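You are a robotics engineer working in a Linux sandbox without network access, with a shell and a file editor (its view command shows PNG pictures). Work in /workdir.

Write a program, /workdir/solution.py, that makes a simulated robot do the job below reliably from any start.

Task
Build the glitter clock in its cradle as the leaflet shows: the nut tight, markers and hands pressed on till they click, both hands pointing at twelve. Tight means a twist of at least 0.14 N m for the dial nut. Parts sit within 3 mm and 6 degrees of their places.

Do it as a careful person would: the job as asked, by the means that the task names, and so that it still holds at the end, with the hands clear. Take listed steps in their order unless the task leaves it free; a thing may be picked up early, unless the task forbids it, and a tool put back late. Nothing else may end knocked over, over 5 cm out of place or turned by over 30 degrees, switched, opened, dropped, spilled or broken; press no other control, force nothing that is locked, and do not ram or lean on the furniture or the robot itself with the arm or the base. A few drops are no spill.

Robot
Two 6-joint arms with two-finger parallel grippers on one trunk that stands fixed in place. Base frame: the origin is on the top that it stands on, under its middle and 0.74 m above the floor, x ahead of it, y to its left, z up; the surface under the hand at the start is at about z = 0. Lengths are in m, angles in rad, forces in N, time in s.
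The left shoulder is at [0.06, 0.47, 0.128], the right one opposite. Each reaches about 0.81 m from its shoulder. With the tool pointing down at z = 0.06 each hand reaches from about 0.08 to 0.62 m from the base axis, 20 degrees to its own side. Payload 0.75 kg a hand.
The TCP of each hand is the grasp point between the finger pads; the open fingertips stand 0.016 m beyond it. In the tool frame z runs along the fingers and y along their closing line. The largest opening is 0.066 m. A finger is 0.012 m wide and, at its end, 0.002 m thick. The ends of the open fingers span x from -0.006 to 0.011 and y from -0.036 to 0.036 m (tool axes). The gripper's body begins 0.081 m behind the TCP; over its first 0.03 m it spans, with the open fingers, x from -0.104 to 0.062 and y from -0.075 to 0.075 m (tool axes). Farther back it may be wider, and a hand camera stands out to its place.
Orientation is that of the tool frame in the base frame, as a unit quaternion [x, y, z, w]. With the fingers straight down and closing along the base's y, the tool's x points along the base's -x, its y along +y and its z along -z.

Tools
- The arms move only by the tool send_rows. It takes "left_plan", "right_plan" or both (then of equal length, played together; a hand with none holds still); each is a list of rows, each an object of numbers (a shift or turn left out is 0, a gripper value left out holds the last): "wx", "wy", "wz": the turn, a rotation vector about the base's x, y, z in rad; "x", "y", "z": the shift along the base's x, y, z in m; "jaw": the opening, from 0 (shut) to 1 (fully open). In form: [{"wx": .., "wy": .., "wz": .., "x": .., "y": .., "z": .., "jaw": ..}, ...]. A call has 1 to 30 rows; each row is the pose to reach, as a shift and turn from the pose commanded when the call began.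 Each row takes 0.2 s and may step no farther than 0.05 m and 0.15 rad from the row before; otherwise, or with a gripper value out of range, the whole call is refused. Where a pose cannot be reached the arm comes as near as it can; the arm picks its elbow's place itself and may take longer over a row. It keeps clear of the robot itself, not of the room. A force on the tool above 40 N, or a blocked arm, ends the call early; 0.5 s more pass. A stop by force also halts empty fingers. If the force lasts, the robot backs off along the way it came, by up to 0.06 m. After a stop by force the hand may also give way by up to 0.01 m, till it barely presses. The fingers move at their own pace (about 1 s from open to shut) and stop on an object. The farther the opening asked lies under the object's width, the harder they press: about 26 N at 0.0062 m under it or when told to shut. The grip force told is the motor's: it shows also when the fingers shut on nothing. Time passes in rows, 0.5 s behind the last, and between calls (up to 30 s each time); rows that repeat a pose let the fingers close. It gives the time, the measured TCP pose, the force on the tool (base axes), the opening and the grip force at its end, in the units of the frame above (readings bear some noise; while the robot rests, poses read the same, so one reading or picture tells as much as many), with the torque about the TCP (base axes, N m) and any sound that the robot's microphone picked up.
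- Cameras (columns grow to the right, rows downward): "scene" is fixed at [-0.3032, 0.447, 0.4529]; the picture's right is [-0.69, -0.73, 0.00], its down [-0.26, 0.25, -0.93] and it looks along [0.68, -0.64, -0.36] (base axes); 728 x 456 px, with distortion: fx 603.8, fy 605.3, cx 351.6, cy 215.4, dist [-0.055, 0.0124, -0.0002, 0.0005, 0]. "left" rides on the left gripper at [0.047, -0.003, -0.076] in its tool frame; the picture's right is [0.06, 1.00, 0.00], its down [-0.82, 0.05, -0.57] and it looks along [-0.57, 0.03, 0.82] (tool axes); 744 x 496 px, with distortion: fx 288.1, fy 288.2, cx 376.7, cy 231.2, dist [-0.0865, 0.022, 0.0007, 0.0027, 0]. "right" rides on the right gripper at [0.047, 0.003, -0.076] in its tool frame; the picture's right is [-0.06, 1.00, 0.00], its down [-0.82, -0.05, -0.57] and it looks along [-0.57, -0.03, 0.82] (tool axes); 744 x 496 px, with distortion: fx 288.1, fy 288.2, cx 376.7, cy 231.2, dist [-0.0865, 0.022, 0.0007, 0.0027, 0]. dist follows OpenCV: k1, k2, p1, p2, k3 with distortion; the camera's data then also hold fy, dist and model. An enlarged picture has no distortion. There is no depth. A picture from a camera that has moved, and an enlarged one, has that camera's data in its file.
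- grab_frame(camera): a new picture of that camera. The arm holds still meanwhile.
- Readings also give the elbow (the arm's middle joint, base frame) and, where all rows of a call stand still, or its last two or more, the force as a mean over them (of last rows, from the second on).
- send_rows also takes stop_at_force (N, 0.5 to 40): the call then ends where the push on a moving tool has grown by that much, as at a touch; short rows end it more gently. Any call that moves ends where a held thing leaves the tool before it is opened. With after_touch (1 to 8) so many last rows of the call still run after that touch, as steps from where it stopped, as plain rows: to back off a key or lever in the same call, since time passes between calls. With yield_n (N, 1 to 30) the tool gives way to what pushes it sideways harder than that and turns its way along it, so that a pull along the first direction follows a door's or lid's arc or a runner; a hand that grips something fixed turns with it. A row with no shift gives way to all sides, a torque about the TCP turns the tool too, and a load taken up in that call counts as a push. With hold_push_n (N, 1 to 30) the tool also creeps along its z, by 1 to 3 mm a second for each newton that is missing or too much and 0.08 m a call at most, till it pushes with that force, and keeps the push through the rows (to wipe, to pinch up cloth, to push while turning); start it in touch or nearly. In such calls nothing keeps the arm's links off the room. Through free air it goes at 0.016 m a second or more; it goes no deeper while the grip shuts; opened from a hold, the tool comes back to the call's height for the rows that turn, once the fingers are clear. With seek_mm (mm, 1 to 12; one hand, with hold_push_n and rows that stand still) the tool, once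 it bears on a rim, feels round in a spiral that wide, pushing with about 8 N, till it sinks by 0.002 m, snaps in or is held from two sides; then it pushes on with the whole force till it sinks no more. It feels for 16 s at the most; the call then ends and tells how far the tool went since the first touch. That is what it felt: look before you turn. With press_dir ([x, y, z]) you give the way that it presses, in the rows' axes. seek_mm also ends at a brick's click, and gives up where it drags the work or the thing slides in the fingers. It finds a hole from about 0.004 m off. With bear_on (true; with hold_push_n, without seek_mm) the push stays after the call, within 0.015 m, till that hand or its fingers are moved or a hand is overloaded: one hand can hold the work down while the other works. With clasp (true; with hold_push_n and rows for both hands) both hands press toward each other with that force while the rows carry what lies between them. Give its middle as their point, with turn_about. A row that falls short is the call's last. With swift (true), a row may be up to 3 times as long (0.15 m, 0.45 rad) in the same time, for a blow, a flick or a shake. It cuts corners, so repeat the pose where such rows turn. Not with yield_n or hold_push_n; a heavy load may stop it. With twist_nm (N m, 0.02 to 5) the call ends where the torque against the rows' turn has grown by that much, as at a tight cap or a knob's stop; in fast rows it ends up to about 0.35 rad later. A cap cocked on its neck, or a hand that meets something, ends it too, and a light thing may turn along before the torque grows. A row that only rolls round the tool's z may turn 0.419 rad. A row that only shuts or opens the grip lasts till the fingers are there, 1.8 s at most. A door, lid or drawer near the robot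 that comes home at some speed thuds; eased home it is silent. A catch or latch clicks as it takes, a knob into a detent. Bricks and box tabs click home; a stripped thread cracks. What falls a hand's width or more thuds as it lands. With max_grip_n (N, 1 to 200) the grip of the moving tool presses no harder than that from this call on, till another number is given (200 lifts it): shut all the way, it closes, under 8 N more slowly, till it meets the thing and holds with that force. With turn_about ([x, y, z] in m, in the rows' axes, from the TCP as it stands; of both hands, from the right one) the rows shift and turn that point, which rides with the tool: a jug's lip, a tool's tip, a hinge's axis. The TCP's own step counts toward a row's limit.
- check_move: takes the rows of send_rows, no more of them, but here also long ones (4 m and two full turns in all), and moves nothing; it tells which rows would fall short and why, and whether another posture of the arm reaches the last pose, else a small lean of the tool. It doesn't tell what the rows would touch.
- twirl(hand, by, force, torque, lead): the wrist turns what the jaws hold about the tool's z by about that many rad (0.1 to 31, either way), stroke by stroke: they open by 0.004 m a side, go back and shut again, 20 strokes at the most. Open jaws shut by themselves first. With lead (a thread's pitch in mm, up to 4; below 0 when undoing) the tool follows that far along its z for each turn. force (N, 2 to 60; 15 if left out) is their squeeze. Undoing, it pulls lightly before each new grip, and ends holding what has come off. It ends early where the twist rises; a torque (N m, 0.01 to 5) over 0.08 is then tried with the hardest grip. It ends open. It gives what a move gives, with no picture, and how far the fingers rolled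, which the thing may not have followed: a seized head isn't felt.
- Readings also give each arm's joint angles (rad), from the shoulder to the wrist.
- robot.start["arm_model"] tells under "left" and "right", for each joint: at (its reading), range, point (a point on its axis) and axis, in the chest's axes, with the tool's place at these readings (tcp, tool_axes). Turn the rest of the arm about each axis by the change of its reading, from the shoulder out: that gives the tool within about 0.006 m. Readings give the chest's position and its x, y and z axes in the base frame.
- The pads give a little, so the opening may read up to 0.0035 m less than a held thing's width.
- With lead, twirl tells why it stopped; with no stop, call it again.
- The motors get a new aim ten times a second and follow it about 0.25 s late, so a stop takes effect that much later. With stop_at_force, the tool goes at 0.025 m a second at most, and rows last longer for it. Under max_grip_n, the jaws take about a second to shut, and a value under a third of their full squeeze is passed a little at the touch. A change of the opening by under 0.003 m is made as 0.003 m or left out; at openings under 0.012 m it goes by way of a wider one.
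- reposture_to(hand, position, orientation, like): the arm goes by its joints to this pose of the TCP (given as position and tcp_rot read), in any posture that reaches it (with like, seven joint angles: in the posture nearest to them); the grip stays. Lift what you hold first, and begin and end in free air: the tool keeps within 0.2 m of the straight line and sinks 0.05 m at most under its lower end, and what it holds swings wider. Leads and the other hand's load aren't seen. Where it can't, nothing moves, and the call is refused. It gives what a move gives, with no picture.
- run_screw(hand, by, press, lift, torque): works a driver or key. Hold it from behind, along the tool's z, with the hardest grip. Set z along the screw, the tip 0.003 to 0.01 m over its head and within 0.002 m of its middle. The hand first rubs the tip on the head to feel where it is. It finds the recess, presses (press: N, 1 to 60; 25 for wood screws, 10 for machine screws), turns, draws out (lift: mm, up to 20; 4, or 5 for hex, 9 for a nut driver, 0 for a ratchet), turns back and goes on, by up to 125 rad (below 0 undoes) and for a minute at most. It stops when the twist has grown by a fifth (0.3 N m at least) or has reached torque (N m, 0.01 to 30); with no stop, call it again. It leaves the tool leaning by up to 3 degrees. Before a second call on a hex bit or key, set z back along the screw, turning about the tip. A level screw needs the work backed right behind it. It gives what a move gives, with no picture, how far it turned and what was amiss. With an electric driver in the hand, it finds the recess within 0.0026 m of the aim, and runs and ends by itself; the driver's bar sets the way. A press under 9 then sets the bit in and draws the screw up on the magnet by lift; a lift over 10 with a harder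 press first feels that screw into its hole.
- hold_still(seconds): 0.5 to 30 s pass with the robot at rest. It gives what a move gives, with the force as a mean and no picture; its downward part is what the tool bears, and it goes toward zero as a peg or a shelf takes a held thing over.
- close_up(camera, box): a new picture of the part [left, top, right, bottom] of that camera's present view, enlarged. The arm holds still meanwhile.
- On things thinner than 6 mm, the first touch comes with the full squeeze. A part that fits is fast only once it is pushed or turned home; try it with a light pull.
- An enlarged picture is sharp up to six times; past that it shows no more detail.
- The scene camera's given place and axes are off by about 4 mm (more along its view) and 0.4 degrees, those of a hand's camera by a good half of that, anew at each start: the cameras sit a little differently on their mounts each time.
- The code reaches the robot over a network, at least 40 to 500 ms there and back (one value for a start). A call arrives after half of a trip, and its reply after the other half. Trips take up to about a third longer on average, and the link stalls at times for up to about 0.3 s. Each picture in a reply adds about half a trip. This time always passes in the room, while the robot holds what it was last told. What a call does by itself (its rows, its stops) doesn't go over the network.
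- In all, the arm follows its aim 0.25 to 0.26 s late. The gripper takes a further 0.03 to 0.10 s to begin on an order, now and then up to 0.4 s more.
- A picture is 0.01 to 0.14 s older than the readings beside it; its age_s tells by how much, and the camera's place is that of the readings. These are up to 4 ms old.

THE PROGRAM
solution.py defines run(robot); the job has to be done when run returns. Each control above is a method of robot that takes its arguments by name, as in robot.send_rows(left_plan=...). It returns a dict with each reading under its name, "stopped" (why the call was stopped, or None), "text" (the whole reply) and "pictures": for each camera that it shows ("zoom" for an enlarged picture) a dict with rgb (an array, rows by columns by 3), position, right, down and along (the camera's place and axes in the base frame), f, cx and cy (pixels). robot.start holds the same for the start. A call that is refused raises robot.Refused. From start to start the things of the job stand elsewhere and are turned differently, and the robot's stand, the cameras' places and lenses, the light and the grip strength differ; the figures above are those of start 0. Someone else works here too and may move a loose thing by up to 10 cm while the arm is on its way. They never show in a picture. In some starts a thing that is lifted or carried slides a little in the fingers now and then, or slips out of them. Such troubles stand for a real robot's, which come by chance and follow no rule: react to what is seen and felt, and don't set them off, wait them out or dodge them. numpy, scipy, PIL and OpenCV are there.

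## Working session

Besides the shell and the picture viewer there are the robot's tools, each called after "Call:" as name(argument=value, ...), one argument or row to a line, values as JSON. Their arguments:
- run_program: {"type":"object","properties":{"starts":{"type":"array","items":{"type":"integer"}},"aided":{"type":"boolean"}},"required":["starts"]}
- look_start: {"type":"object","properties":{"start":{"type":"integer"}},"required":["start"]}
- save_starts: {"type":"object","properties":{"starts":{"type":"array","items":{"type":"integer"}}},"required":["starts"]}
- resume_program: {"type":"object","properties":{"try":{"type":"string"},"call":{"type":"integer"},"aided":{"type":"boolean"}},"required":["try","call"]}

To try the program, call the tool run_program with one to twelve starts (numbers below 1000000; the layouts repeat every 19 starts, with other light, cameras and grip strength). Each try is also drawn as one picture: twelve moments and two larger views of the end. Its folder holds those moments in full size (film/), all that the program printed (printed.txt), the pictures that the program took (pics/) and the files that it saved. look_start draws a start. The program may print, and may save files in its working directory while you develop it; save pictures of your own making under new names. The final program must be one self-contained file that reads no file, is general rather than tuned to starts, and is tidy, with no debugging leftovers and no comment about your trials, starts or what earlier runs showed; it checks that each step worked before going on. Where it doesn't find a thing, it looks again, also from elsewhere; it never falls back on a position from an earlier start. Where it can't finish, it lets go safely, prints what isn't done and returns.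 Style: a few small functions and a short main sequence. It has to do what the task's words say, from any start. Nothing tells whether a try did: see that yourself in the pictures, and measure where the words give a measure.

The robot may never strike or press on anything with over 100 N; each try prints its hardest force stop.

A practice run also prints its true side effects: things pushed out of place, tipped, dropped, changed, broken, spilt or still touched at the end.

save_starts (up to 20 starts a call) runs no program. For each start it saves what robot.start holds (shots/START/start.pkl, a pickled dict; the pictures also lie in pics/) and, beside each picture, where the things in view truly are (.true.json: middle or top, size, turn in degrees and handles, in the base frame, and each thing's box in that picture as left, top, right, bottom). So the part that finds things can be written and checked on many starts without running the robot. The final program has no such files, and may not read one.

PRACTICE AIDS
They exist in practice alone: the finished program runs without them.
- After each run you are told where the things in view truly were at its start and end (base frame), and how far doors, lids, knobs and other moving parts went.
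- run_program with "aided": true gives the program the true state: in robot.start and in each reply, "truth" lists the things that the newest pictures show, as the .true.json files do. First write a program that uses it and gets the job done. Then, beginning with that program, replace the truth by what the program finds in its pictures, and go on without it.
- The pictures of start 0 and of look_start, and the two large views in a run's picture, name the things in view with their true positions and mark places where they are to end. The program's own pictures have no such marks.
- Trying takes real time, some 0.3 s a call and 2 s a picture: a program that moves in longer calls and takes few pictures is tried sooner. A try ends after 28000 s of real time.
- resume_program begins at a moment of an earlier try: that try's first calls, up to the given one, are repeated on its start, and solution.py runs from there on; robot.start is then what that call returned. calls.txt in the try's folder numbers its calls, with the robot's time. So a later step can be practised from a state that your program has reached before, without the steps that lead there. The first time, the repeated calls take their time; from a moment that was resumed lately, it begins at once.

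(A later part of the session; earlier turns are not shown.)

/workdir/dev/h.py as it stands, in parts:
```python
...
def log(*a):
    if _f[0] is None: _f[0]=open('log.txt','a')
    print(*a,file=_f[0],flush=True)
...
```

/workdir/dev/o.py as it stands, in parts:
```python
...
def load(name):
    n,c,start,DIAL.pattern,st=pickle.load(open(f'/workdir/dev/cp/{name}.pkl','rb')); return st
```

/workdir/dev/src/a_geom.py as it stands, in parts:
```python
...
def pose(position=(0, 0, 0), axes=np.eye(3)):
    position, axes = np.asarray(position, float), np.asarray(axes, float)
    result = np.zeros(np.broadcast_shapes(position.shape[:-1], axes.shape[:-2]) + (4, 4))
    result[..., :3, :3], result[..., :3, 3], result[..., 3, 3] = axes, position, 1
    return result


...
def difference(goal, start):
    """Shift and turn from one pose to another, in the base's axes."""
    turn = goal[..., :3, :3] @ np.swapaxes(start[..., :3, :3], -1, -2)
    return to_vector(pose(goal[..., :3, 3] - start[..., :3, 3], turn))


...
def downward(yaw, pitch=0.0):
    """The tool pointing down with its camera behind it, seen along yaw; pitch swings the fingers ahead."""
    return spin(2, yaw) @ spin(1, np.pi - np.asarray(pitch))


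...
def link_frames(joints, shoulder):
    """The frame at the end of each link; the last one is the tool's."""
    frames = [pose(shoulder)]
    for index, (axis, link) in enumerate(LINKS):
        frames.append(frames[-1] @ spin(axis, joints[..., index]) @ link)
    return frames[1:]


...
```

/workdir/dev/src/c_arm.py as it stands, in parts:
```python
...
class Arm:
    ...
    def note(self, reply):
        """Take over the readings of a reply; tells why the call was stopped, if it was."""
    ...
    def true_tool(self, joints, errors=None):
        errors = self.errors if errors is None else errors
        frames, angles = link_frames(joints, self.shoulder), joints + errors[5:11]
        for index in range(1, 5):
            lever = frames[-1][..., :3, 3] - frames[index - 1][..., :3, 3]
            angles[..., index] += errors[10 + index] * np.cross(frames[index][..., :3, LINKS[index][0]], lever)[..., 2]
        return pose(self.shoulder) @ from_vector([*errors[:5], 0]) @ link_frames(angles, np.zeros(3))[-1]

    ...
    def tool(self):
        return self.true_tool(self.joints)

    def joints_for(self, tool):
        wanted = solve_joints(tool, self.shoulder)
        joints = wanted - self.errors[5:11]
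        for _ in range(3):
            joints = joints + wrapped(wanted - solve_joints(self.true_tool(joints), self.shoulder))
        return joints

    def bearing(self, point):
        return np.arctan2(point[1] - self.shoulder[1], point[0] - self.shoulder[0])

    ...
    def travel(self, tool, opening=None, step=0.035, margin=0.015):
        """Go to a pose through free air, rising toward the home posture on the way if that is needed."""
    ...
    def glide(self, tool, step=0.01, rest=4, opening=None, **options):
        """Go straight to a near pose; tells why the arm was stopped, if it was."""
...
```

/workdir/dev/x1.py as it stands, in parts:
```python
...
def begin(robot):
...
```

```bash
cd /workdir; cat dev/sum.txt | head -120; ls runs; ls dev/cp
```

```text
== start 0 [0.2903, 0.0053, 0.2178] [0.2664, -0.2331, 0.3359] [0.0001, -0.0, 0.1279]
   clock cradle [0.404, -0.241, 0.021] [0.14, 0.14, 0.042] yaw -178.0 tilt 0 [0.0, 0.042] 
   clock movement [0.113, -0.256, 0.024] [0.056, 0.066, 0.048] yaw -76.0 tilt 0 [0.0, 0.049] 
   dial nut [0.437, -0.04, 0.005] [0.022, 0.022, 0.009] yaw -122.0 tilt 0 [0.0, 0.009] 
   glitter clock dial [0.408, -0.453, 0.05] [0.16, 0.16, 0.01] yaw -84.0 tilt 0 [0.045, 0.055] 
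   large hour marker [0.113, -0.051, 0.008] [0.016, 0.016, 0.016] yaw 40.0 tilt 0 [0.0, 0.016] 
   large hour marker [0.308, -0.056, 0.012] [0.016, 0.016, 0.016] yaw -90.0 tilt 0 [0.004, 0.02] 
   large hour marker [0.308, 0.079, 0.012] [0.016, 0.016, 0.016] yaw -90.0 tilt 0 [0.004, 0.02] 
   large hour marker [0.317, -0.142, 0.008] [0.016, 0.016, 0.016] yaw 90.0 tilt 0 [0.0, 0.016] 
   small hour marker [0.192, 0.111, 0.007] [0.013, 0.013, 0.016] yaw 105.0 tilt 90 [0.0, 0.013] 
   small hour marker [0.236, -0.134, 0.007] [0.013, 0.013, 0.016] yaw 20.0 tilt 90 [0.0, 0.013] 
   small hour marker [0.263, -0.011, 0.012] [0.013, 0.013, 0.016] yaw -90.0 tilt 0 [0.004, 0.02] 
   small hour marker [0.278, -0.198, 0.007] [0.013, 0.013, 0.016] yaw -131.0 tilt 90 [0.0, 0.013] 
   small hour marker [0.308, -0.011, 0.012] [0.013, 0.013, 0.016] yaw -90.0 tilt 0 [0.004, 0.02] 
   small hour marker [0.308, 0.034, 0.012] [0.013, 0.013, 0.016] yaw -90.0 tilt 0 [0.004, 0.02] 
   small hour marker [0.353, 0.034, 0.012] [0.013, 0.013, 0.016] yaw -90.0 tilt 0 [0.004, 0.02] 
   small hour marker [0.482, 0.025, 0.007] [0.013, 0.013, 0.016] yaw -17.0 tilt 90 [0.0, 0.013] 
== start 1 [0.3507, 0.0516, 0.2181] [0.3126, -0.2784, 0.3003] [0.0, 0.0001, 0.1279]
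   clock cradle [0.411, -0.211, 0.021] [0.14, 0.14, 0.042] yaw -12.0 tilt 0 [0.0, 0.042] 
   clock movement [0.146, -0.276, 0.024] [0.056, 0.066, 0.048] yaw 57.0 tilt 0 [0.0, 0.049] 
   dial nut [0.481, -0.083, 0.005] [0.022, 0.022, 0.009] yaw 160.0 tilt 0 [0.0, 0.009] 
   glitter clock dial [0.349, -0.424, 0.05] [0.16, 0.16, 0.01] yaw -95.0 tilt 0 [0.045, 0.055] 
   large hour marker [0.263, 0.034, 0.012] [0.016, 0.016, 0.016] yaw -90.0 tilt 0 [0.004, 0.02] 
   large hour marker [0.273, -0.123, 0.008] [0.016, 0.016, 0.016] yaw -121.0 tilt 0 [0.0, 0.016] 
   large hour marker [0.308, 0.079, 0.012] [0.016, 0.016, 0.016] yaw -90.0 tilt 0 [0.004, 0.02] 
   large hour marker [0.353, -0.011, 0.012] [0.016, 0.016, 0.016] yaw -90.0 tilt 0 [0.004, 0.02] 
   small hour marker [0.124, -0.111, 0.007] [0.013, 0.013, 0.016] yaw 24.0 tilt 90 [0.0, 0.013] 
   small hour marker [0.172, 0.055, 0.007] [0.013, 0.013, 0.016] yaw -145.0 tilt 90 [0.0, 0.013] 
   small hour marker [0.237, -0.162, 0.007] [0.013, 0.013, 0.016] yaw -11.0 tilt 90 [0.0, 0.013] 
   small hour marker [0.299, -0.043, 0.013] [0.013, 0.013, 0.016] yaw 29.0 tilt 90 [0.004, 0.022] 
   small hour marker [0.308, 0.034, 0.012] [0.013, 0.013, 0.016] yaw -90.0 tilt 0 [0.004, 0.02] 
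   small hour marker [0.353, 0.034, 0.012] [0.013, 0.013, 0.016] yaw -90.0 tilt 0 [0.004, 0.02] 
   small hour marker [0.4, 0.065, 0.007] [0.013, 0.013, 0.016] yaw 91.0 tilt 90 [0.0, 0.013] 
   small hour marker [0.406, -0.09, 0.007] [0.013, 0.013, 0.016] yaw 102.0 tilt 90 [0.0, 0.013] 
== start 2 [0.2894, 0.0183, 0.218] [0.2861, -0.3425, 0.2691] [-0.0002, -0.0, 0.1281]
   clock cradle [0.303, -0.224, 0.021] [0.14, 0.14, 0.042] yaw 167.0 tilt 0 [0.0, 0.042] 
   clock movement [0.104, -0.326, 0.024] [0.056, 0.066, 0.048] yaw 115.0 tilt 0 [0.0, 0.049] 
   dial nut [0.39, -0.088, 0.005] [0.022, 0.022, 0.009] yaw -15.0 tilt 0 [0.0, 0.009] 
   glitter clock dial [0.257, -0.463, 0.05] [0.16, 0.16, 0.01] yaw -79.0 tilt 0 [0.045, 0.055] 
   large hour marker [0.213, -0.016, 0.012] [0.016, 0.016, 0.016] yaw -90.0 tilt 0 [0.004, 0.02] 
   large hour marker [0.258, -0.106, 0.012] [0.016, 0.016, 0.016] yaw -90.0 tilt 0 [0.004, 0.02] 
   large hour marker [0.258, 0.029, 0.012] [0.016, 0.016, 0.016] yaw -90.0 tilt 0 [0.004, 0.02] 
   large hour marker [0.384, -0.049, 0.008] [0.016, 0.016, 0.016] yaw 153.0 tilt 0 [0.0, 0.016] 
   small hour marker [0.061, -0.077, 0.007] [0.013, 0.013, 0.016] yaw -115.0 tilt 90 [0.0, 0.013] 
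   small hour marker [0.117, -0.125, 0.007] [0.013, 0.013, 0.016] yaw -106.0 tilt 90 [0.0, 0.013] 
   small hour marker [0.138, -0.215, 0.007] [0.013, 0.013, 0.016] yaw 48.0 tilt 90 [0.0, 0.013] 
   small hour marker [0.258, -0.061, 0.012] [0.013, 0.013, 0.016] yaw -90.0 tilt 0 [0.004, 0.02] 
   small hour marker [0.258, -0.016, 0.012] [0.013, 0.013, 0.016] yaw -90.0 tilt 0 [0.004, 0.02] 
   small hour marker [0.303, -0.106, 0.012] [0.013, 0.013, 0.016] yaw -90.0 tilt 0 [0.004, 0.02] 
   small hour marker [0.303, -0.016, 0.012] [0.013, 0.013, 0.016] yaw -90.0 tilt 0 [0.004, 0.02] 
   small hour marker [0.345, 0.011, 0.007] [0.013, 0.013, 0.016] yaw -67.0 tilt 90 [0.0, 0.013] 
== start 3 [0.3505, 0.0518, 0.2175] [0.3271, -0.2604, 0.2722] [-0.0002, 0.0, 0.128]
   clock cradle [0.318, -0.244, 0.021] [0.14, 0.14, 0.042] yaw -90.0 tilt 0 [0.0, 0.042] 
   clock movement [0.063, -0.315, 0.024] [0.056, 0.066, 0.048] yaw -67.0 tilt 0 [0.0, 0.049] 
   dial nut [0.447, -0.2, 0.005] [0.022, 0.022, 0.009] yaw -179.0 tilt 0 [0.0, 0.009] 
   glitter clock dial [0.263, -0.446, 0.05] [0.16, 0.16, 0.01] yaw -98.0 tilt 0 [0.045, 0.055] 
   large hour marker [0.168, -0.192, 0.008] [0.016, 0.016, 0.016] yaw 9.0 tilt 0 [0.0, 0.016] 
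   large hour marker [0.212, -0.009, 0.012] [0.016, 0.016, 0.016] yaw -91.0 tilt 0 [0.004, 0.02] 
   large hour marker [0.258, 0.035, 0.012] [0.016, 0.016, 0.016] yaw -91.0 tilt 0 [0.004, 0.02] 
   large hour marker [0.302, -0.055, 0.012] [0.016, 0.016, 0.016] yaw -91.0 tilt 0 [0.004, 0.02] 
   small hour marker [0.153, -0.231, 0.007] [0.013, 0.013, 0.016] yaw 65.0 tilt 90 [0.0, 0.013] 
   small hour marker [0.181, 0.022, 0.007] [0.013, 0.013, 0.016] yaw 83.0 tilt 90 [-0.002, 0.015] 
   small hour marker [0.212, -0.054, 0.012] [0.013, 0.013, 0.016] yaw -91.0 tilt 0 [0.004, 0.02] 
   small hour marker [0.257, -0.055, 0.012] [0.013, 0.013, 0.016] yaw -91.0 tilt 0 [0.004, 0.02] 
   small hour marker [0.257, -0.01, 0.012] [0.013, 0.013, 0.016] yaw -91.0 tilt 0 [0.004, 0.02] 
   small hour marker [0.303, 0.035, 0.012] [0.013, 0.013, 0.016] yaw -91.0 tilt 0 [0.004, 0.02] 
   small hour marker [0.341, -0.019, 0.007] [0.013, 0.013, 0.016] yaw 115.0 tilt 90 [-0.002, 0.015] 
   small hour marker [0.343, -0.148, 0.007] [0.013, 0.013, 0.016] yaw -113.0 tilt 90 [0.0, 0.013] 
== start 4 [0.2896, 0.0172, 0.2178] [0.2925, -0.1999, 0.3046] [0.0001, -0.0001, 0.1278]
   clock cradle [0.379, -0.234, 0.021] [0.14, 0.14, 0.042] yaw -104.0 tilt 0 [0.0, 0.042] 
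   clock movement [0.198, -0.255, 0.024] [0.056, 0.066, 0.048] yaw -63.0 tilt 0 [0.0, 0.049] 
   dial nut [0.456, -0.083, 0.005] [0.022, 0.022, 0.009] yaw -92.0 tilt 0 [0.0, 0.009] 
   glitter clock dial [0.42, -0.422, 0.05] [0.16, 0.16, 0.01] yaw -85.0 tilt 0 [0.045, 0.055] 
   large hour marker [0.12, -0.035, 0.008] [0.016, 0.016, 0.016] yaw -131.0 tilt 0 [0.0, 0.016] 
   large hour marker [0.308, -0.056, 0.012] [0.016, 0.016, 0.016] yaw -90.0 tilt 0 [0.004, 0.02] 
   large hour marker [0.308, 0.079, 0.012] [0.016, 0.016, 0.016] yaw -90.0 tilt 0 [0.004, 0.02] 
   large hour marker [0.416, -0.109, 0.008] [0.016, 0.016, 0.016] yaw -4.0 tilt 0 [0.0, 0.016] 
   small hour marker [0.088, 0.029, 0.007] [0.013, 0.013, 0.016] yaw 68.0 tilt 90 [0.0, 0.013] 
   small hour marker [0.164, -0.171, 0.007] [0.013, 0.013, 0.016] yaw -105.0 tilt 90 [0.0, 0.013] 
   small hour marker [0.263, -0.011, 0.012] [0.013, 0.013, 0.016] yaw -90.0 tilt 0 [0.004, 0.02] 
   small hour marker [0.308, -0.011, 0.012] [0.013, 0.013, 0.016] yaw -90.0 tilt 0 [0.004, 0.02] 
   small hour marker [0.308, 0.034, 0.012] [0.013, 0.013, 0.016] yaw -90.0 tilt 0 [0.004, 0.02] 
   small hour marker [0.353, 0.079, 0.012] [0.013, 0.013, 0.016] yaw -90.0 tilt 0 [0.004, 0.02] 
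   small hour marker [0.38, -0.122, 0.007] [0.013, 0.013, 0.016] yaw -173.0 tilt 90 [0.0, 0.013] 
   small hour marker [0.476, -0.042, 0.007] [0.013, 0.013, 0.016] yaw -105.0 tilt 90 [0.0, 0.013] 
== start 5 [0.3486, 0.0634, 0.2178] [0.3436, -0.2389, 0.2419] [0.0002, -0.0001, 0.1278]
   clock cradle [0.368, -0.194, 0.021] [0.14, 0.14, 0.042] yaw -90.0 tilt 0 [0.0, 0.042] 
   clock movement [0.225, -0.426, 0.024] [0.056, 0.066, 0.048] yaw -25.0 tilt 0 [0.0, 0.049] 
   dial nut [0.497, -0.039, 0.005] [0.022, 0.022, 0.009] yaw -17.0 tilt 0 [0.0, 0.009] 
   glitter clock dial [0.4, -0.463, 0.05] [0.16, 0.16, 0.01] yaw -69.0 tilt 0 [0.045, 0.055] 
   large hour marker [0.258, 0.037, 0.012] [0.016, 0.016, 0.016] yaw -88.0 tilt 0 [0.004, 0.02] 
   large hour marker [0.301, 0.084, 0.012] [0.016, 0.016, 0.016] yaw -88.0 tilt 0 [0.004, 0.02] 
   large hour marker [0.306, -0.051, 0.012] [0.016, 0.016, 0.016] yaw -88.0 tilt 0 [0.004, 0.02] 
   large hour marker [0.457, -0.081, 0.008] [0.016, 0.016, 0.016] yaw -56.0 tilt 0 [0.0, 0.016] 
   small hour marker [0.252, -0.105, 0.007] [0.013, 0.013, 0.016] yaw -43.0 tilt 90 [0.0, 0.013] 
   small hour marker [0.256, 0.082, 0.012] [0.013, 0.013, 0.016] yaw -88.0 tilt 0 [0.004, 0.02] 
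   small hour marker [0.26, -0.008, 0.012] [0.013, 0.013, 0.016] yaw -88.0 tilt 0 [0.004, 0.02] 
   small hour marker [0.303, 0.039, 0.012] [0.013, 0.013, 0.016] yaw -88.0 tilt 0 [0.004, 0.02] 
   small hour marker [0.305, -0.006, 0.012] [0.013, 0.013, 0.016] yaw -88.0 tilt 0 [0.004, 0.02] 
   small hour marker [0.346, 0.085, 0.012] [0.013, 0.013, 0.016] yaw -88.0 tilt 0 [0.004, 0.02] 
   small hour marker [0.348, 0.04, 0.012] [0.013, 0.013, 0.016] yaw -88.0 tilt 0 [0.004, 0.02] 
   small hour marker [0.351, -0.049, 0.012] [0.013, 0.013, 0.016] yaw -88.0 tilt 0 [0.004, 0.02] 
== start 6 [0.3469, 0.0716, 0.2172] [0.3129, -0.2779, 0.3162] [-0.0, 0.0003, 0.1281]
   clock cradle [0.268, -0.194, 0.021] [0.14, 0.14, 0.042] yaw -90.0 tilt 0 [0.0, 0.042] 
   clock movement [0.171, -0.347, 0.024] [0.056, 0.066, 0.048] yaw -84.0 tilt 0 [0.0, 0.049] 
   dial nut [0.376, -0.106, 0.005] [0.022, 0.022, 0.009] yaw 87.0 tilt 0 [0.0, 0.009] 
   glitter clock dial [0.332, -0.414, 0.05] [0.16, 0.16, 0.01] yaw -89.0 tilt 0 [0.045, 0.055] 
   large hour marker [0.172, 0.009, 0.012] [0.016, 0.016, 0.016] yaw -85.0 tilt 0 [0.004, 0.02] 
   large hour marker [0.213, 0.058, 0.012] [0.016, 0.016, 0.016] yaw -85.0 tilt 0 [0.004, 0.02] 
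   large hour marker [0.225, -0.076, 0.012] [0.016, 0.016, 0.016] yaw -85.0 tilt 0 [0.004, 0.02] 
   large hour marker [0.266, -0.027, 0.012] [0.016, 0.016, 0.016] yaw -85.0 tilt 0 [0.004, 0.02] 
   small hour marker [0.132, -0.153, 0.007] [0.013, 0.013, 0.016] yaw 132.0 tilt 90 [0.0, 0.013] 
   small hour marker [0.145, -0.203, 0.007] [0.013, 0.013, 0.016] yaw 43.0 tilt 90 [0.0, 0.013] 
   small hour marker [0.168, 0.054, 0.012] [0.013, 0.013, 0.016] yaw -85.0 tilt 0 [0.004, 0.02] 
   small hour marker [0.176, -0.036, 0.012] [0.013, 0.013, 0.016] yaw -85.0 tilt 0 [0.004, 0.02] 
   small hour marker [0.217, 0.013, 0.012] [0.013, 0.013, 0.016] yaw -85.0 tilt 0 [0.004, 0.02] 
   small hour marker [0.221, -0.032, 0.012] [0.013, 0.013, 0.016] yaw -85.0 tilt 0 [0.004, 0.02] 
   small hour marker [0.258, 0.062, 0.012] [0.013, 0.013, 0.016] yaw -85.0 tilt 0 [0.004, 0.02] 
   small hour marker [0.262, 0.017, 0.012] [0.013, 0.013, 0.016] yaw -85.0 tilt 0 [0.004, 0.02] 
== start 7 [0.2898, 0.0111, 0.2171] [0.3326, -0.2538, 0.2619] [0.0001, 0.0001, 0.1282]
002_start1
003_start0
004_start0
005_start0
006_start0
007_start0
007_start1
007_start11
007_start2
007_start8
008_start0
009_start1
010_start1
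011_start0
011_start13
011_start16
011_start3
011_start5
011_start9
012_start0
012_start3
013_start0
013_start3
014_start0
015_start0
016_start0
016_start101
016_start202
016_start303
017_start0
018_start0
019_start0
019_start1
019_start15
020_start0
021_start0
022_start0
023_start0
024_start0
025_start0
013_start0_cal.npy
013_start0_cal.pkl
013_start3_cal.npy
013_start3_cal.pkl
014_start0_pinched.npy
014_start0_pinched.pkl
017_start0_cal.npy
017_start0_cal.pkl
017_start0_movement.npy
017_start0_movement.pkl
017_start0_overpocket.npy
017_start0_overpocket.pkl
019_start0_cal.npy
019_start0_cal.pkl
019_start15_cal.npy
019_start15_cal.pkl
019_start1_cal.npy
019_start1_cal.pkl
019_start1_inv.npy
019_start1_inv.pkl
020_start0_cal.npy
020_start0_cal.pkl
020_start0_measured.npy
020_start0_measured.pkl
021_start0_over.npy
021_start0_over.pkl
```

View /workdir/start0/pics/000_scene.png

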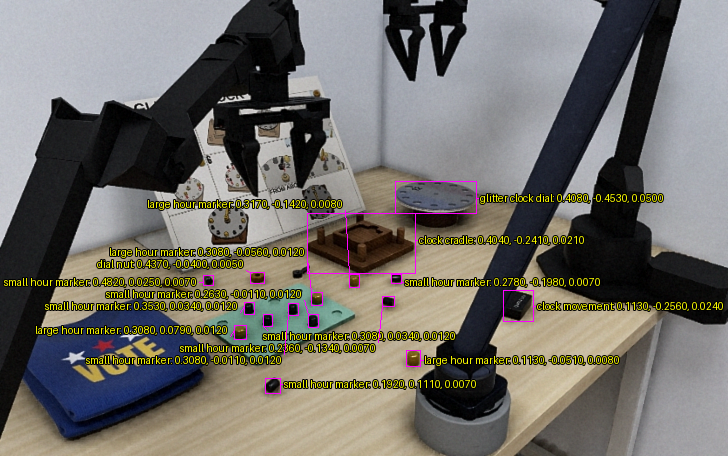

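```bash
cd /workdir; ls runs/021_start0 runs/021_start0/film; cat runs/021_start0/log.txt | head -70; tail -20 runs/021_start0/calls.txt | cut -c1-200
```

```text
runs/021_start0:
calls.txt
film
film.png
log.txt
meta.pkl
pics
printed.txt
solution.py

runs/021_start0/film:
00_0s.png
01_15s.png
02_35s.png
03_47s.png
04_61s.png
05_87s.png
06_98s.png
07_116s.png
08_131s.png
09_149s.png
10_174s.png
11_193s.png
RESTORED /workdir/dev/cp/020_start0_measured.npy 0.0008000000000000229
  plan movement right 3.0
  pic 1 call 63 t 126.3
   hover [-0.1 -0.  -0.   1.1 -1.4 -0.6] 0.71
   settle [ 1.1  0.4 -1.1 -2.4  7.3  0.2]
   settle [ 0.7  0.4  0.4  2.3 -0.2  2.2]
   settle [-0.7 -1.3 -0.2 -1.5 -2.1 -1.4]
   settle [-0.3 -0.6 -0.1 -1.5 -2.1  0.5]
   gripped 0.0549 [ 0.6  0.3  0.  -0.5  1.9 -0.5]
  pic 2 call 70 t 140.9
   hold [ 0.1 -0.3  0.4 -1.2  4.3 -0.7] 0.94 0.0549
   settle [ 3.  -0.9 -0.  27.2 -5.4 -2. ]
   settle [-2.2 -0.5  0.9  1.9  3.4  6.5]
   settle [ 1.3 -0.3  0.9 -3.7 -4.9 -4.8]
   settle [ 0.   1.3  0.4  6.2  2.  -4.8]
   settle [-0.2 -1.2 -1.4 -5.2 -0.8  3.6]
  pic 3 call 78 t 158.6
   hold [ 0.   0.   0.1 -2.3 -2.4 -0.3] 0.58 0.0549
  pic 4 call 79 t 158.6
   aim [ 0.6 -0.  -0.2  0.5  0.2  0.4] 0.75 45
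   settle [  0.1  -0.2 -16.7  -4.1  -0.    0.9]
   settle [ 0.4 -0.6 -2.2  1.6 -0.   1.2]
   settle [ 1.3  1.3  0.9  3.1 -1.4 -1.5]
   settle [-0.5 -0.1 -0.  -1.2 -2.8  1.2]
  pic 5 call 83 t 165.7
   hold [-0.   0.1  0.1 -2.5 -1.5 -2.3] 0.49 0.0549
  pic 6 call 84 t 165.7
   aim [-0.2  0.1  0.   0.8  0.8 -0.9] 0.71 43
   settle [-0.6 -0.1  0.1 -1.8 -4.6 -2. ]
CHECKPOINT over call 85 t 167.9
   0.009 off [ 1.   0.4  9.5  4.5 -3.9  3.2] F [-1.3  0.1 -1.2] T [-0.03, 0.0, 0.02] w 0.0549
elbow: [0.1818, -0.3889, 0.3967]
right joints allow a turn about the tool's z of: [4.014, -2.094]
chest position: [0.0001, -0.0, 0.1279]
chest axes: [[1.0, 0.0, 0.0], [0.0, 1.0, 0.0], [0.0, 0.0, 1.0]]
   0.006 off [ 1.2  0.   8.2 -2.5 -8.1 -1.1] F [-2.5 -0.8  1.9] T [-0.05, -0.22, 0.04] w 0.0549
 [0.1821, -0.388, 0.3961]
right joints allow a turn about the tool's z of: [4.014, -2.094]
chest position: [0.0001, -0.0, 0.1279]
chest axes: [[1.0, 0.0, 0.0001], [0.0, 1.0, 0.0], [-0.0001, 0.0, 1.0]]
   0.003 off [ 1.2  0.3  6.8  8.7 -5.4 -1.1] F [-0.6  0.3  7. ] T [0.05, -0.14, -0.08] w 0.0549
82, -0.389, 0.396]
right joints allow a turn about the tool's z of: [4.014, -2.094]
chest position: [0.0001, -0.0, 0.1279]
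chest axes: [[1.0, 0.0, 0.0001], [0.0, 1.0, -0.0001], [-0.0001, 0.0001, 1.0]]
   0 off [  1.7   0.8   5.9   4.5 -15.2  -1.2] F [-2.9 -3.3  9.6] T [0.23, -0.4, -0.06] w 0.0552
82, -0.389, 0.396]
right joints allow a turn about the tool's z of: [4.014, -2.094]
chest position: [0.0001, -0.0, 0.1279]
chest axes: [[1.0, 0.0, 0.0002], [0.0, 1.0, -0.0001], [-0.0002, 0.0001, 1.0]]
   -0.002 off [  1.4   1.2   4.1   8.7 -11.   -1.1] F [-3.3 -2.  18.5] T [-0.22, -0.24, -0.02] w 0.0554
28, -0.388, 0.396]
right joints allow a turn about the tool's z of: [4.014, -2.094]
chest position: [0.0001, -0.0, 0.1279]
chest axes: [[1.0, 0.0, 0.0003], [0.0, 1.0, -0.0002], [-0.0003, 0.0002, 1.0]]
   -0.004 off [  1.3   1.8   2.    8.7 -11.   -1.2] F [-7.9 -4.5 19.3] T [0.02, -0.4, -0.06] w 0.0557
, -0.3881, 0.3948]
right joints allow a turn about the tool's z of: [4.014, -2.094]
chest position: [0.0001, -0.0, 0.1279]
chest axes: [[1.0, 0.0, 0.0003], [0.0, 1.0, -0.0002], [-0.0003, 0.0002, 1.0]]
  pic 7 call 94 t 187.1
[{'name': 'clock cradle', 'centre': [0.404, -0.241, 0.021], 'size': [0.14, 0.14, 0.042], 'yaw': -178.0, 'tilt': 0, 'foot_top_z': [0.0, 0.042]}, {'name': 'clock movement', 'centre': [0.403, -0.246, 0.054], 'size': [0.056, 0.066, 0.048], 'yaw': -178.0, 'tilt': 1, 'foot_top_z': [0.029, 0.079]}, {'name': 'glitter clock dial', 'centre': [0.408, -0.453, 0.05], 'size': [0.16, 0.16, 0.01], 'yaw': -84.0, 'tilt': 0, 'foot_top_z': [0.045, 0.055]}, {'name': 'dial nut', 'centre': [0.437, -0.04, 0.005], 'size': [0.022, 0.022, 0.009], 'yaw': -122.0, 'tilt': 0, 'foot_top_z': [0.0, 0.009]}, {'name': 'small hour marker', 'centre': [0.192, 0.111, 0.007], 'size': [0.013, 0.013, 0.016], 'yaw': 105.0, 'tilt': 90, 'foot_top_z': [0.0, 0.013]}, {'name': 'small hour marker', 'centre': [0.308, 0.034, 0.012],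 'size': [0.013, 0.013, 0.016], 'yaw': -90.0, 'tilt': 0, 'foot_top_z': [0.004, 0.02]}, {'name': 'large hour marker', 'centre': [0.308, 0.079, 0.012], 'size': [0.016, 0.016, 0.016], 'yaw': -90.0, 'tilt': 0, 'foot_top_z': [0.004, 0.02]}, {'name': 'small hour marker', 'centre': [0.353, 0.034, 0.012], 'size': [0.013, 0.013, 0.016], 'yaw': -90.0, 'tilt': 0, 'foot_top_z': [0.004, 0.02]}, {'name': 'small hour marker', 'centre': [0.263, -0.011, 0.012], 'size': [0.013, 0.013, 0.016], 'yaw': -90.0, 'tilt': 0, 'foot_top_z': [0.004, 0.02]}, {'name': 'large hour marker', 'centre': [0.308, -0.056, 0.012], 'size': [0.016, 0.016, 0.016], 'yaw': -90.0, 'tilt': 0, 'foot_top_z': [0.004, 0.02]}, {'name': 'small hour marker', 'centre': [0.236, -0.134, 0.007], 'size': [0.013, 0.013, 0.016], 'yaw': 20.0, 'tilt': 90, 'foot_top_z': [0.0, 0.013]}, {'name': 'small hour marker', 'centre': [0.308, -0.011, 0.012], 'size': [0.013, 0.013, 0.016], 'yaw': -90.0, 'tilt': 0, 'foot_top_z': [0.004, 0.02]}, {'name': 'large hour marker', 'centre': [0.317, -0.142, 0.008], 'size': [0.016, 0.016, 0.016], 'yaw': 90.0, 'tilt': 0, 'foot_top_z': [0.0, 0.016]}, {'name': 'small hour marker', 'centre': [0.482, 0.025, 0.007], 'size': [0.013, 0.013, 0.016], 'yaw': -17.0, 'tilt': 90, 'foot_top_z': [0.0, 0.013]}, {'name': 'small hour marker', 'centre': [0.278, -0.198, 0.007], 'size': [0.013, 0.013, 0.016], 'yaw': -131.0, 'tilt': 90, 'foot_top_z': [0.0, 0.013]}, {'name': 'large hour marker', 'centre': [0.113, -0.051, 0.008], 'size': [0.016, 0.016, 0.016], 'yaw': 40.0, 'tilt': 0, 'foot_top_z': [0.0, 0.016]}]
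  pic 8 call 96 t 192.3
[  1.3   1.8  29.    8.7 -11.   -1.2]
77 158.6 s send_rows
78 158.9 s close_up
79 159.3 s close_up
80 161.7 s send_rows
81 163.7 s send_rows
82 165.7 s send_rows
83 166.0 s close_up
84 166.4 s close_up
85 167.9 s hold_still
86 170.1 s send_rows
87 172.3 s send_rows
88 174.5 s send_rows
89 176.9 s send_rows
90 179.3 s send_rows
91 181.7 s send_rows
92 184.2 s send_rows
93 187.1 s send_rows
94 187.3 s grab_frame
95 192.3 s send_rows
96 192.6 s grab_frame
```

```bash
cd /workdir; cat dev/mv.py; ls -la runs/02*/moves.pkl; for r in 022 023 024; do echo == $r; cat runs/${r}_start0/solution.py | cut -c1-220 | head -40; done
```

```text
from o import *
f=open(sorted(glob.glob(f'/workdir/runs/{sys.argv[1]}*'))[0]+'/moves.pkl','rb'); M=[]
while True:
    try: M.append(pickle.load(f))
    except EOFError: break
np.set_printoptions(precision=1,formatter={'float':lambda v:f'{v:6.1f}'})
for m in M: print(m['n'],'want',(m['postures'][-1]-m['start'])*1e3,'got',(m['end']-m['start'])*1e3,'lead',m['lead'][:5]*1e3)
-rw-r--r-- 1 agent agent 10620 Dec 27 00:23 runs/022_start0/moves.pkl
-rw-r--r-- 1 agent agent  6270 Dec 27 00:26 runs/023_start0/moves.pkl
-rw-r--r-- 1 agent agent 21678 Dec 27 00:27 runs/024_start0/moves.pkl
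-rw-r--r-- 1 agent agent 18000 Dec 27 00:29 runs/025_start0/moves.pkl
== 022
import sys; sys.path.insert(0,'/workdir/dev')
from x1 import *
def run(robot):
    robot,name,st=begin(robot); globals().update(st)
    goal=cradle.pose@pose((0,0,.0295))
    for off in((0,0),(2,0),(0,-2),(-2,2)):
        R.settle(pose((off[0]*MM,off[1]*MM,.008))@goal@inv(R.hold),.5*MM,8); st_(R,goal,off)
        R.press(10,seek_mm=4); st_(R,goal,'seek'); txt(R); tr(robot,'movement','cradle')
        R.glide(raised(R.tool,.012),step=.004); look_at_load(R)
    log(R.reply['text'])
== 023
import sys; sys.path.insert(0,'/workdir/dev')
from x1 import *
def send(arm,aims):
    path=link_frames(np.array([arm.joints,*aims]),arm.shoulder)[-1]@pose(-TIP)
    arm.note(arm.robot.send_rows(right_plan=[dict(zip(ROW_KEYS,s)) for s in difference(path[1:],path[0]).tolist()]))
def fine(arm,tool,scale,nl,nm,nr):
    q0=arm.joints; q=arm.joints_for(tool); d=q-q0
    reach=norm(link_frames(q,np.zeros(3))[-1][:2,3]); f=(FRICTION+reach*FRICTION_PER_REACH)*scale
    lead=np.clip(20*d,-f,f)
    aims=[q0+lead*k/nl for k in range(1,nl+1)]+[q0+lead+d*k/nm for k in range(1,nm+1)]+[q+lead]*3+[q+lead*(1-k/nr) for k in range(1,nr+1)]
    send(arm,aims); return np.r_[d,arm.joints-q,difference(arm.tool,tool)[:3]]
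def run(robot):
    robot,name,st=begin(robot); globals().update(st); rng=np.random.default_rng(0); out={}
    T0=raised(R.tool,.03); R.glide(T0); R.glide(T0)
    for nm,args in(('A',(1,0,1,1)),('B',(1,2,4,1)),('C',(np.array([.6,1,.7,.5,.5,.5]),2,4,1)),('D',(1,4,6,3))):
        rows=[]
        for i in range(14):
            rows.append(fine(R,pose(rng.normal(size=3)*MM*.8)@T0,*args))
        out[nm]=np.array(rows); log(nm,'joint rms',np.sqrt((out[nm][:,6:12]**2).mean(0))*1e3,'bias',(out[nm][:,6:12]*np.sign(out[nm][:,:6])).mean(0)*1e3,'tip',np.sqrt((out[nm][:,12:]**2).mean(0))*1e3)
        rows=[]
        for i in range(2):
            R.glide(raised(T0,.03)); fine(R,raised(T0,.02),*args)
            for h in(.016,.012,.008,.004,0): rows.append(fine(R,raised(T0,h),*args))
        rows=np.array(rows); log(nm,' down rms',np.sqrt((rows[:,6:12]**2).mean(0))*1e3,'tip',np.sqrt((rows[:,12:]**2).mean(0))*1e3); out[nm+'d']=rows
    pickle.dump(out,open('out.pkl','wb'))
== 024
import sys; sys.path.insert(0,'/workdir/dev')
from x1 import *
np.set_printoptions(linewidth=200,formatter={'float':lambda v:f'{v:5.1f}'})
def send(arm,aims,q0=None):
    path=link_frames(np.array([arm.joints if q0 is None else q0,*aims]),arm.shoulder)[-1]@pose(-TIP)
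    arm.note(arm.robot.send_rows(right_plan=[dict(zip(ROW_KEYS,s)) for s in difference(path[1:],path[0]).tolist()]))
def run(robot):
    robot,name,st=begin(robot); globals().update(st); rng=np.random.default_rng(0)
    T0=raised(R.tool,.03); R.glide(T0); R.glide(T0)
    for j,ds in((1,[-20,20]*3),(0,rng.normal(size=8)*2),(4,rng.normal(size=8)*4),(3,rng.normal(size=6)*4),(2,rng.normal(size=8)*3)):
        for d in ds:
            q=R.joints; T=R.tool; R.play((q+np.eye(6)[j]*d/1e3)[None],3); log(j,f'{d:5.1f}',(R.joints-q)*1e3,'miss',difference(R.tool,R.true_tool(q+np.eye(6)[j]*d/1e3))[:3]*1e3)
    # press on the movement's seat
    goal=cradle.pose@pose((0,0,.0295))
    R.settle(raised(goal,.008)@inv(R.hold),.4*MM,12); R.glide(raised(goal,-.001)@inv(R.hold),step=.003); st_(R,goal,'down'); tr(robot,'movement')
    q0=R.joints; cur=np.zeros(6)
    for a,b in((20,0),(20,10),(30,20),(40,30),(50,40),(60,50),(60,70),(80,70),(40,30),(0,0)):
        new=np.array([0,a,b,0,0,0])/1e3; send(R,[q0+cur+(new-cur)*k/3 for k in(1,2,3,3,3,3,3,3,3)],q0+cur); cur=new
        fr=link_frames(R.joints,R.shoulder); F=np.array(R.reply['right_mean force']); 
        tq=[np.cross(fr[-1][:3,3]-fr[i-1][:3,3],F)@fr[i][:3,1] for i in(1,2,4)]
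        log(a,b,'dq',(R.joints-q0)*1e3,'F',F,'tq',np.round(tq,2).tolist(),'off',difference(R.tool@R.hold,goal)*1e3)
    tr(robot,'movement','cradle')
```

```bash
cd /workdir/dev; export OMP_NUM_THREADS=1; cat > t30.py <<'E'
from o import *
np.set_printoptions(precision=2,formatter={'float':lambda v:f'{v:6.2f}'})
def moves(r):
    f=open(sorted(glob.glob(f'/workdir/runs/{r}*'))[0]+'/moves.pkl','rb'); M=[]
    while True:
        try: M.append(pickle.load(f))
        except EOFError: break
    return M
for r in('024','025'):
    M=moves(r); 
    if r=='024': M=M[:40]
    else: M=M[:9]
    c=np.zeros(6); X=[];Y=[]
    for m in M:
        e=(m['end']-m['postures'][-1])*1e3; d=(m['postures'][-1]-m['start'])*1e3
        print(m['n'],'d',d[:5],'c',c[:5],'e',e[:5]); c=c-e
E
python3 t30.py
```

```text
86 d [  0.00 -37.96 -50.95  -0.14  88.90] c [  0.00   0.00   0.00   0.00   0.00] e [ -0.48   7.54  -3.57  -0.55  -0.04]
87 d [  0.48  -7.54   3.57   0.55   0.04] c [  0.48  -7.54   3.57   0.55   0.04] e [  1.15   3.41  -2.44  -1.80  -1.35]
88 d [  0.00 -20.00   0.00   0.00   0.00] c [ -0.66 -10.96   6.01   2.35   1.39] e [ -2.21  -2.77  -0.40  -0.84  -3.49]
89 d [  0.00  20.00   0.00   0.00   0.00] c [  1.55  -8.18   6.42   3.20   4.88] e [  0.11  -5.77   2.03  -0.85  -2.14]
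90 d [  0.00 -20.00   0.00   0.00   0.00] c [  1.44  -2.41   4.39   4.05   7.02] e [  0.49   1.95   0.37   0.85   3.58]
91 d [  0.00  20.00   0.00   0.00   0.00] c [  0.96  -4.36   4.03   3.20   3.44] e [  0.73   0.96  -1.49   0.00   0.91]
92 d [  0.00 -20.00   0.00   0.00   0.00] c [  0.22  -5.33   5.51   3.20   2.53] e [  0.22  -0.47   2.19   2.48  -3.68]
93 d [  0.00  20.00   0.00   0.00   0.00] c [  0.01  -4.86   3.32   0.72   6.21] e [ -0.17  -5.61   2.16   1.26  -2.06]
94 d [  0.25   0.00   0.00   0.00   0.00] c [  0.18   0.75   1.15  -0.54   8.27] e [ -0.39  -0.74   1.44   0.00  -0.71]
95 d [ -0.26   0.00   0.00   0.00   0.00] c [  0.57   1.49  -0.29  -0.54   8.98] e [ -0.69   0.61  -0.91  -0.41   2.26]
96 d [  1.28   0.00   0.00   0.00   0.00] c [  1.25   0.88   0.62  -0.13   6.72] e [ -1.35  -0.43   0.63   0.00  -0.20]
97 d [  0.21   0.00   0.00   0.00   0.00] c [  2.60   1.30  -0.01  -0.13   6.92] e [ -0.08  -0.37   0.19  -0.00   0.18]
98 d [ -1.07   0.00   0.00   0.00   0.00] c [  2.68   1.68  -0.20  -0.13   6.74] e [  0.54  -0.08   0.12   0.00  -0.04]
99 d [  0.72   0.00   0.00   0.00   0.00] c [  2.14   1.76  -0.32  -0.14   6.78] e [ -1.48   1.44  -2.14   1.68   3.04]
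100 d [  2.61   0.00   0.00   0.00   0.00] c [  3.62   0.31   1.81  -1.82   3.74] e [ -2.07  -0.03  -0.31   0.00   0.34]
101 d [  1.89   0.00   0.00   0.00   0.00] c [  5.70   0.35   2.12  -1.82   3.40] e [  1.38  -0.30   0.09  -0.01   0.22]
102 d [  0.00   0.00   0.00   0.00  -2.81] c [  4.31   0.64   2.04  -1.81   3.18] e [  1.65   0.42   0.11  -3.38  -2.41]
103 d [  0.00   0.00   0.00   0.00  -5.06] c [  2.66   0.22   1.92   1.57   5.59] e [  2.11  -0.59   0.90  -1.31   0.45]
104 d [  0.00   0.00   0.00   0.00  -2.49] c [  0.55   0.81   1.02   2.88   5.14] e [  0.00   0.11   0.19  -0.00   2.19]
105 d [  0.00   0.00   0.00   0.00   0.17] c [  0.55   0.70   0.84   2.88   2.95] e [  0.33  -0.09   0.13   0.01  -0.21]
106 d [  0.00   0.00   0.00   0.00  -9.30] c [  0.22   0.79   0.71   2.87   3.16] e [  1.99  -1.11   1.47  -1.43  -5.56]
107 d [  0.00   0.00   0.00   0.00  -0.88] c [ -1.76   1.89  -0.77   4.29   8.72] e [ -0.09   0.15  -0.27   1.71   3.33]
108 d [  0.00   0.00   0.00   0.00  -4.98] c [ -1.68   1.74  -0.50   2.58   5.38] e [  0.40   0.23  -0.69  -0.01   5.45]
109 d [  0.00   0.00   0.00   0.00  -2.93] c [ -2.08   1.51   0.19   2.59  -0.07] e [ -0.61   0.85  -1.44  -0.48  -4.71]
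110 d [  0.00   0.00   0.00  -2.18   0.00] c [ -1.46   0.66   1.64   3.06   4.65] e [ -0.07   0.28   0.64  -0.35   0.68]
111 d [  0.00   0.00   0.00  -1.27   0.00] c [ -1.39   0.39   1.00   3.41   3.97] e [ -0.88  -0.68   0.28   3.42   0.78]
112 d [  0.00   0.00   0.00   1.65   0.00] c [ -0.52   1.07   0.73  -0.00   3.20] e [  0.32   0.58  -0.87   0.46   0.67]
113 d [  0.00   0.00   0.00   4.17   0.00] c [ -0.84   0.49   1.59  -0.46   2.53] e [  0.95  -0.23   0.35  -6.32  -0.50]
114 d [  0.00   0.00   0.00  -0.51   0.00] c [ -1.79   0.72   1.24   5.86   3.02] e [ -0.93  -0.79   1.19   3.07  -1.99]
115 d [  0.00   0.00   0.00   5.47   0.00] c [ -0.86   1.51   0.05   2.78   5.01] e [ -0.72   0.39  -1.31   0.82   2.06]
116 d [  0.00   0.00  -2.00   0.00   0.00] c [ -0.13   1.13   1.36   1.96   2.95] e [ -1.03   0.19   0.08   3.39  -3.77]
117 d [  0.00   0.00   1.05   0.00   0.00] c [  0.90   0.94   1.28  -1.43   6.73] e [ -0.34   0.40  -1.11  -1.62   7.53]
118 d [  0.00   0.00   2.71   0.00   0.00] c [  1.24   0.54   2.39   0.19  -0.81] e [  0.34  -1.28   2.37  -0.00  -3.81]
119 d [  0.00   0.00   0.28   0.00   0.00] c [  0.90   1.82   0.02   0.20   3.00] e [  1.16   0.58  -0.73  -3.84  -2.88]
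120 d [  0.00   0.00  -2.23   0.00   0.00] c [ -0.26   1.24   0.75   4.04   5.88] e [ -0.90   0.16   1.06   3.39  -4.50]
121 d [  0.00   0.00  -2.77   0.00   0.00] c [  0.65   1.08  -0.32   0.64  10.38] e [  0.93   0.38  -4.90  -0.05   7.28]
122 d [  0.00   0.00  -1.37   0.00   0.00] c [ -0.29   0.70   4.58   0.69   3.09] e [  1.29   0.89   0.12  -1.76  -1.98]
123 d [  0.00   0.00   0.66   0.00   0.00] c [ -1.57  -0.19   4.46   2.45   5.08] e [ -0.76  -1.76   6.08   1.33  -0.68]
124 d [ -4.16  47.57  58.36 -11.53 -65.20] c [ -0.81   1.57  -1.62   1.11   5.75] e [  0.08   0.31   4.00  -2.91   1.32]
125 d [ -0.08  -0.31  -4.00   2.91  -1.32] c [ -0.89   1.26  -5.62   4.02   4.43] e [ -0.48   1.37  -0.32   3.16  -2.51]
61 d [618.96   4.15 180.98 355.93 -513.04] c [  0.00   0.00   0.00   0.00   0.00] e [  4.63  13.01   2.18 -10.14   6.84]
62 d [ -5.00 -14.03  -2.89  10.14  -5.11] c [ -4.63 -13.01  -2.18  10.14  -6.84] e [  0.54   4.81   1.24   1.72  -5.52]
64 d [ -0.77  -5.70   1.11  -1.72   4.05] c [ -5.17 -17.83  -3.43   8.42  -1.32] e [ -1.27  -1.41   1.67  -3.40   3.90]
66 d [ -0.33   8.17  -8.30   3.40  -4.03] c [ -3.90 -16.42  -5.10  11.82  -5.22] e [  0.33  -4.87   3.50   3.37   0.67]
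68 d [  4.23  -3.05   6.05  -3.37  -2.31] c [ -4.23 -11.55  -8.61   8.45  -5.89] e [  0.27   2.62  -1.46  -2.21  -5.35]
70 d [  2.35  -0.88   3.38   2.21   1.70] c [ -4.49 -14.16  -7.15  10.66  -0.54] e [  0.72  -0.51  -0.50   1.76   1.56]
72 d [ -4.46  -0.07  -1.92  -1.76   1.44] c [ -5.21 -13.65  -6.65   8.91  -2.10] e [ -0.95   0.77  -0.19  -3.01   0.82]
74 d [ -0.47   4.77  -9.02   3.01   2.86] c [ -4.27 -14.42  -6.46  11.91  -2.92] e [ -1.05  -5.66   5.67   2.08  -2.29]
76 d [ -2.25   0.95  -0.12  -2.07   1.45] c [ -3.22  -8.76 -12.13   9.84  -0.63] e [  2.11  -0.42  -1.72  -1.31   2.30]
```

```bash
cd /workdir; cat > solution.py <<'E'
import sys; sys.path.insert(0,'/workdir/dev')
from x1 import *
np.set_printoptions(linewidth=200,formatter={'float':lambda v:f'{v:5.2f}'})
def step(arm,tool,share,three,scale):
    q0=arm.joints
    if three:
        q=q0.copy()
        for _ in range(2):
            P=arm.true_tool(q+np.eye(4,6,-1)*1e-5)[:,:3,3]; q[:3]+=np.linalg.solve((P[1:]-P[0]).T/1e-5,tool[:3,3]-P[0])
    else: q=arm.joints_for(tool)
    d=q-q0; reach=norm(link_frames(q,np.zeros(3))[-1][:2,3]); f=(FRICTION+reach*FRICTION_PER_REACH)*scale
    lead=np.clip(20*d,-f,f)
    base=q0+share*(arm.aimed-q0)
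    path=link_frames(np.array([base]+[q+lead]*5+[q]),arm.shoulder)[-1]@pose(-TIP)
    arm.note(arm.robot.send_rows(right_plan=[dict(zip(ROW_KEYS,s)) for s in difference(path[1:],path[0]).tolist()])); arm.aimed=q
    return np.r_[d,arm.joints-q,difference(arm.tool,tool)[:3]]
def run(robot):
    robot,name,st=begin(robot); globals().update(st); rng=np.random.default_rng(0); out={}
    P=(.36,-.2); T0=pose((*P,.09))@downward(R.bearing(P)); R.travel(T0,.01); R.glide(T0); R.aimed=R.joints
    for args in((0,0,1),(.5,0,1),(.8,0,1),(0,1,1),(.5,1,1),(.8,1,1),(.5,1,.8),(.5,0,.8)):
        rows=[]; R.glide(T0); R.aimed=R.joints
        for i in range(6):
            T=pose(rng.normal(size=3)*MM*1)@T0
            for k in range(4): rows.append(step(R,T,*args))
        rows=out[args]=np.array(rows); xy=norm(rows[:,12:14],axis=1).reshape(-1,4)*1e3
        log(args,'rms per try',np.sqrt((xy**2).mean(0)),'share<.4',(xy<.4).mean().round(2),'bias',(rows[:,6:11]*np.sign(rows[:,:5])).mean(0)*1e3,'z',np.std(rows[:,14]).round(5))
    pickle.dump(out,open('out.pkl','wb'))
E
```

```text
(no output)
```

Call:
resume_program(
  try="020_start0",
  call=60,
  aided=true,
)

```text
start 0: the program ran to its end; ended at 525 s after 202 calls; force stops 0; side effects: none; picture: runs/026_start0/film.png
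truly, at the start (base frame, m): clock cradle middle [0.404, -0.241, 0.021], turned -178.0 degrees; clock movement middle [0.113, -0.256, 0.024], turned -76.0 degrees; glitter clock dial middle [0.408, -0.453, 0.05], turned -84.0 degrees; dial nut middle [0.437, -0.04, 0.005], turned -122.0 degrees; small hour marker middle [0.192, 0.111, 0.007], turned 105.0 degrees; small hour marker middle [0.308, 0.034, 0.012], turned -90.0 degrees; large hour marker middle [0.308, 0.079, 0.012], turned -90.0 degrees; small hour marker middle [0.353, 0.034, 0.012], turned -90.0 degrees; small hour marker middle [0.263, -0.011, 0.012], turned -90.0 degrees; large hour marker middle [0.308, -0.056, 0.012], turned -90.0 degrees; small hour marker middle [0.236, -0.134, 0.007], turned 20.0 degrees; small hour marker middle [0.308, -0.011, 0.012], turned -90.0 degrees; large hour marker middle [0.317, -0.142, 0.008], turned 90.0 degrees; small hour marker middle [0.482, 0.025, 0.007], turned -17.0 degrees; small hour marker middle [0.278, -0.198, 0.007], turned -131.0 degrees; large hour marker middle [0.113, -0.051, 0.008], turned 40.0 degrees
truly, at the end (base frame, m): clock cradle middle [0.404, -0.241, 0.021], turned -178.0 degrees; clock movement middle [0.113, -0.256, 0.024], turned -76.0 degrees; glitter clock dial middle [0.408, -0.453, 0.05], turned -84.0 degrees; dial nut middle [0.437, -0.04, 0.005], turned -122.0 degrees; small hour marker middle [0.192, 0.111, 0.007], turned 105.0 degrees; small hour marker middle [0.308, 0.034, 0.012], turned -90.0 degrees; large hour marker middle [0.308, 0.079, 0.012], turned -90.0 degrees; small hour marker middle [0.353, 0.034, 0.012], turned -90.0 degrees; small hour marker middle [0.263, -0.011, 0.012], turned -90.0 degrees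; large hour marker middle [0.308, -0.056, 0.012], turned -90.0 degrees; small hour marker middle [0.236, -0.134, 0.007], turned 20.0 degrees; small hour marker middle [0.308, -0.011, 0.012], turned -90.0 degrees; large hour marker middle [0.317, -0.142, 0.008], turned 90.0 degrees; small hour marker middle [0.482, 0.025, 0.007], turned -17.0 degrees; small hour marker middle [0.278, -0.198, 0.007], turned -131.0 degrees; large hour marker middle [0.113, -0.051, 0.008], turned 40.0 degrees
```

```bash
cd /workdir; cat runs/026*/log.txt
```

```text
RESTORED /workdir/dev/cp/020_start0_measured.npy 0.0008000000000000229
(0, 0, 1) rms per try [ 1.24  1.00  0.49  0.82] share<.4 0.33 bias [-0.00 -0.31  1.30  0.52  1.19] z 0.00093
(0.5, 0, 1) rms per try [ 1.52  0.70  0.64  1.06] share<.4 0.25 bias [ 0.46 -0.88 -0.26  0.53  0.02] z 0.00054
(0.8, 0, 1) rms per try [ 1.03  0.89  0.90  0.55] share<.4 0.21 bias [-0.47 -0.98 -0.05 -0.07  0.51] z 0.00066
(0, 1, 1) rms per try [ 1.11  1.45  0.99  1.02] share<.4 0.21 bias [ 0.17 -0.53  1.40  0.00  0.00] z 0.00095
(0.5, 1, 1) rms per try [ 0.83  0.74  0.47  0.83] share<.4 0.29 bias [-0.04 -0.96 -0.07  0.00  0.00] z 0.00069
(0.8, 1, 1) rms per try [ 0.93  0.63  0.90  0.46] share<.4 0.38 bias [-0.62 -1.15  0.35  0.00  0.00] z 0.00076
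(0.5, 1, 0.8) rms per try [ 0.98  1.04  0.69  0.84] share<.4 0.29 bias [-0.31 -2.38 -0.76  0.00  0.00] z 0.00106
(0.5, 0, 0.8) rms per try [ 1.08  0.76  0.78  1.05] share<.4 0.17 bias [ 0.19 -1.98 -0.26  0.39  0.32] z 0.00101
```

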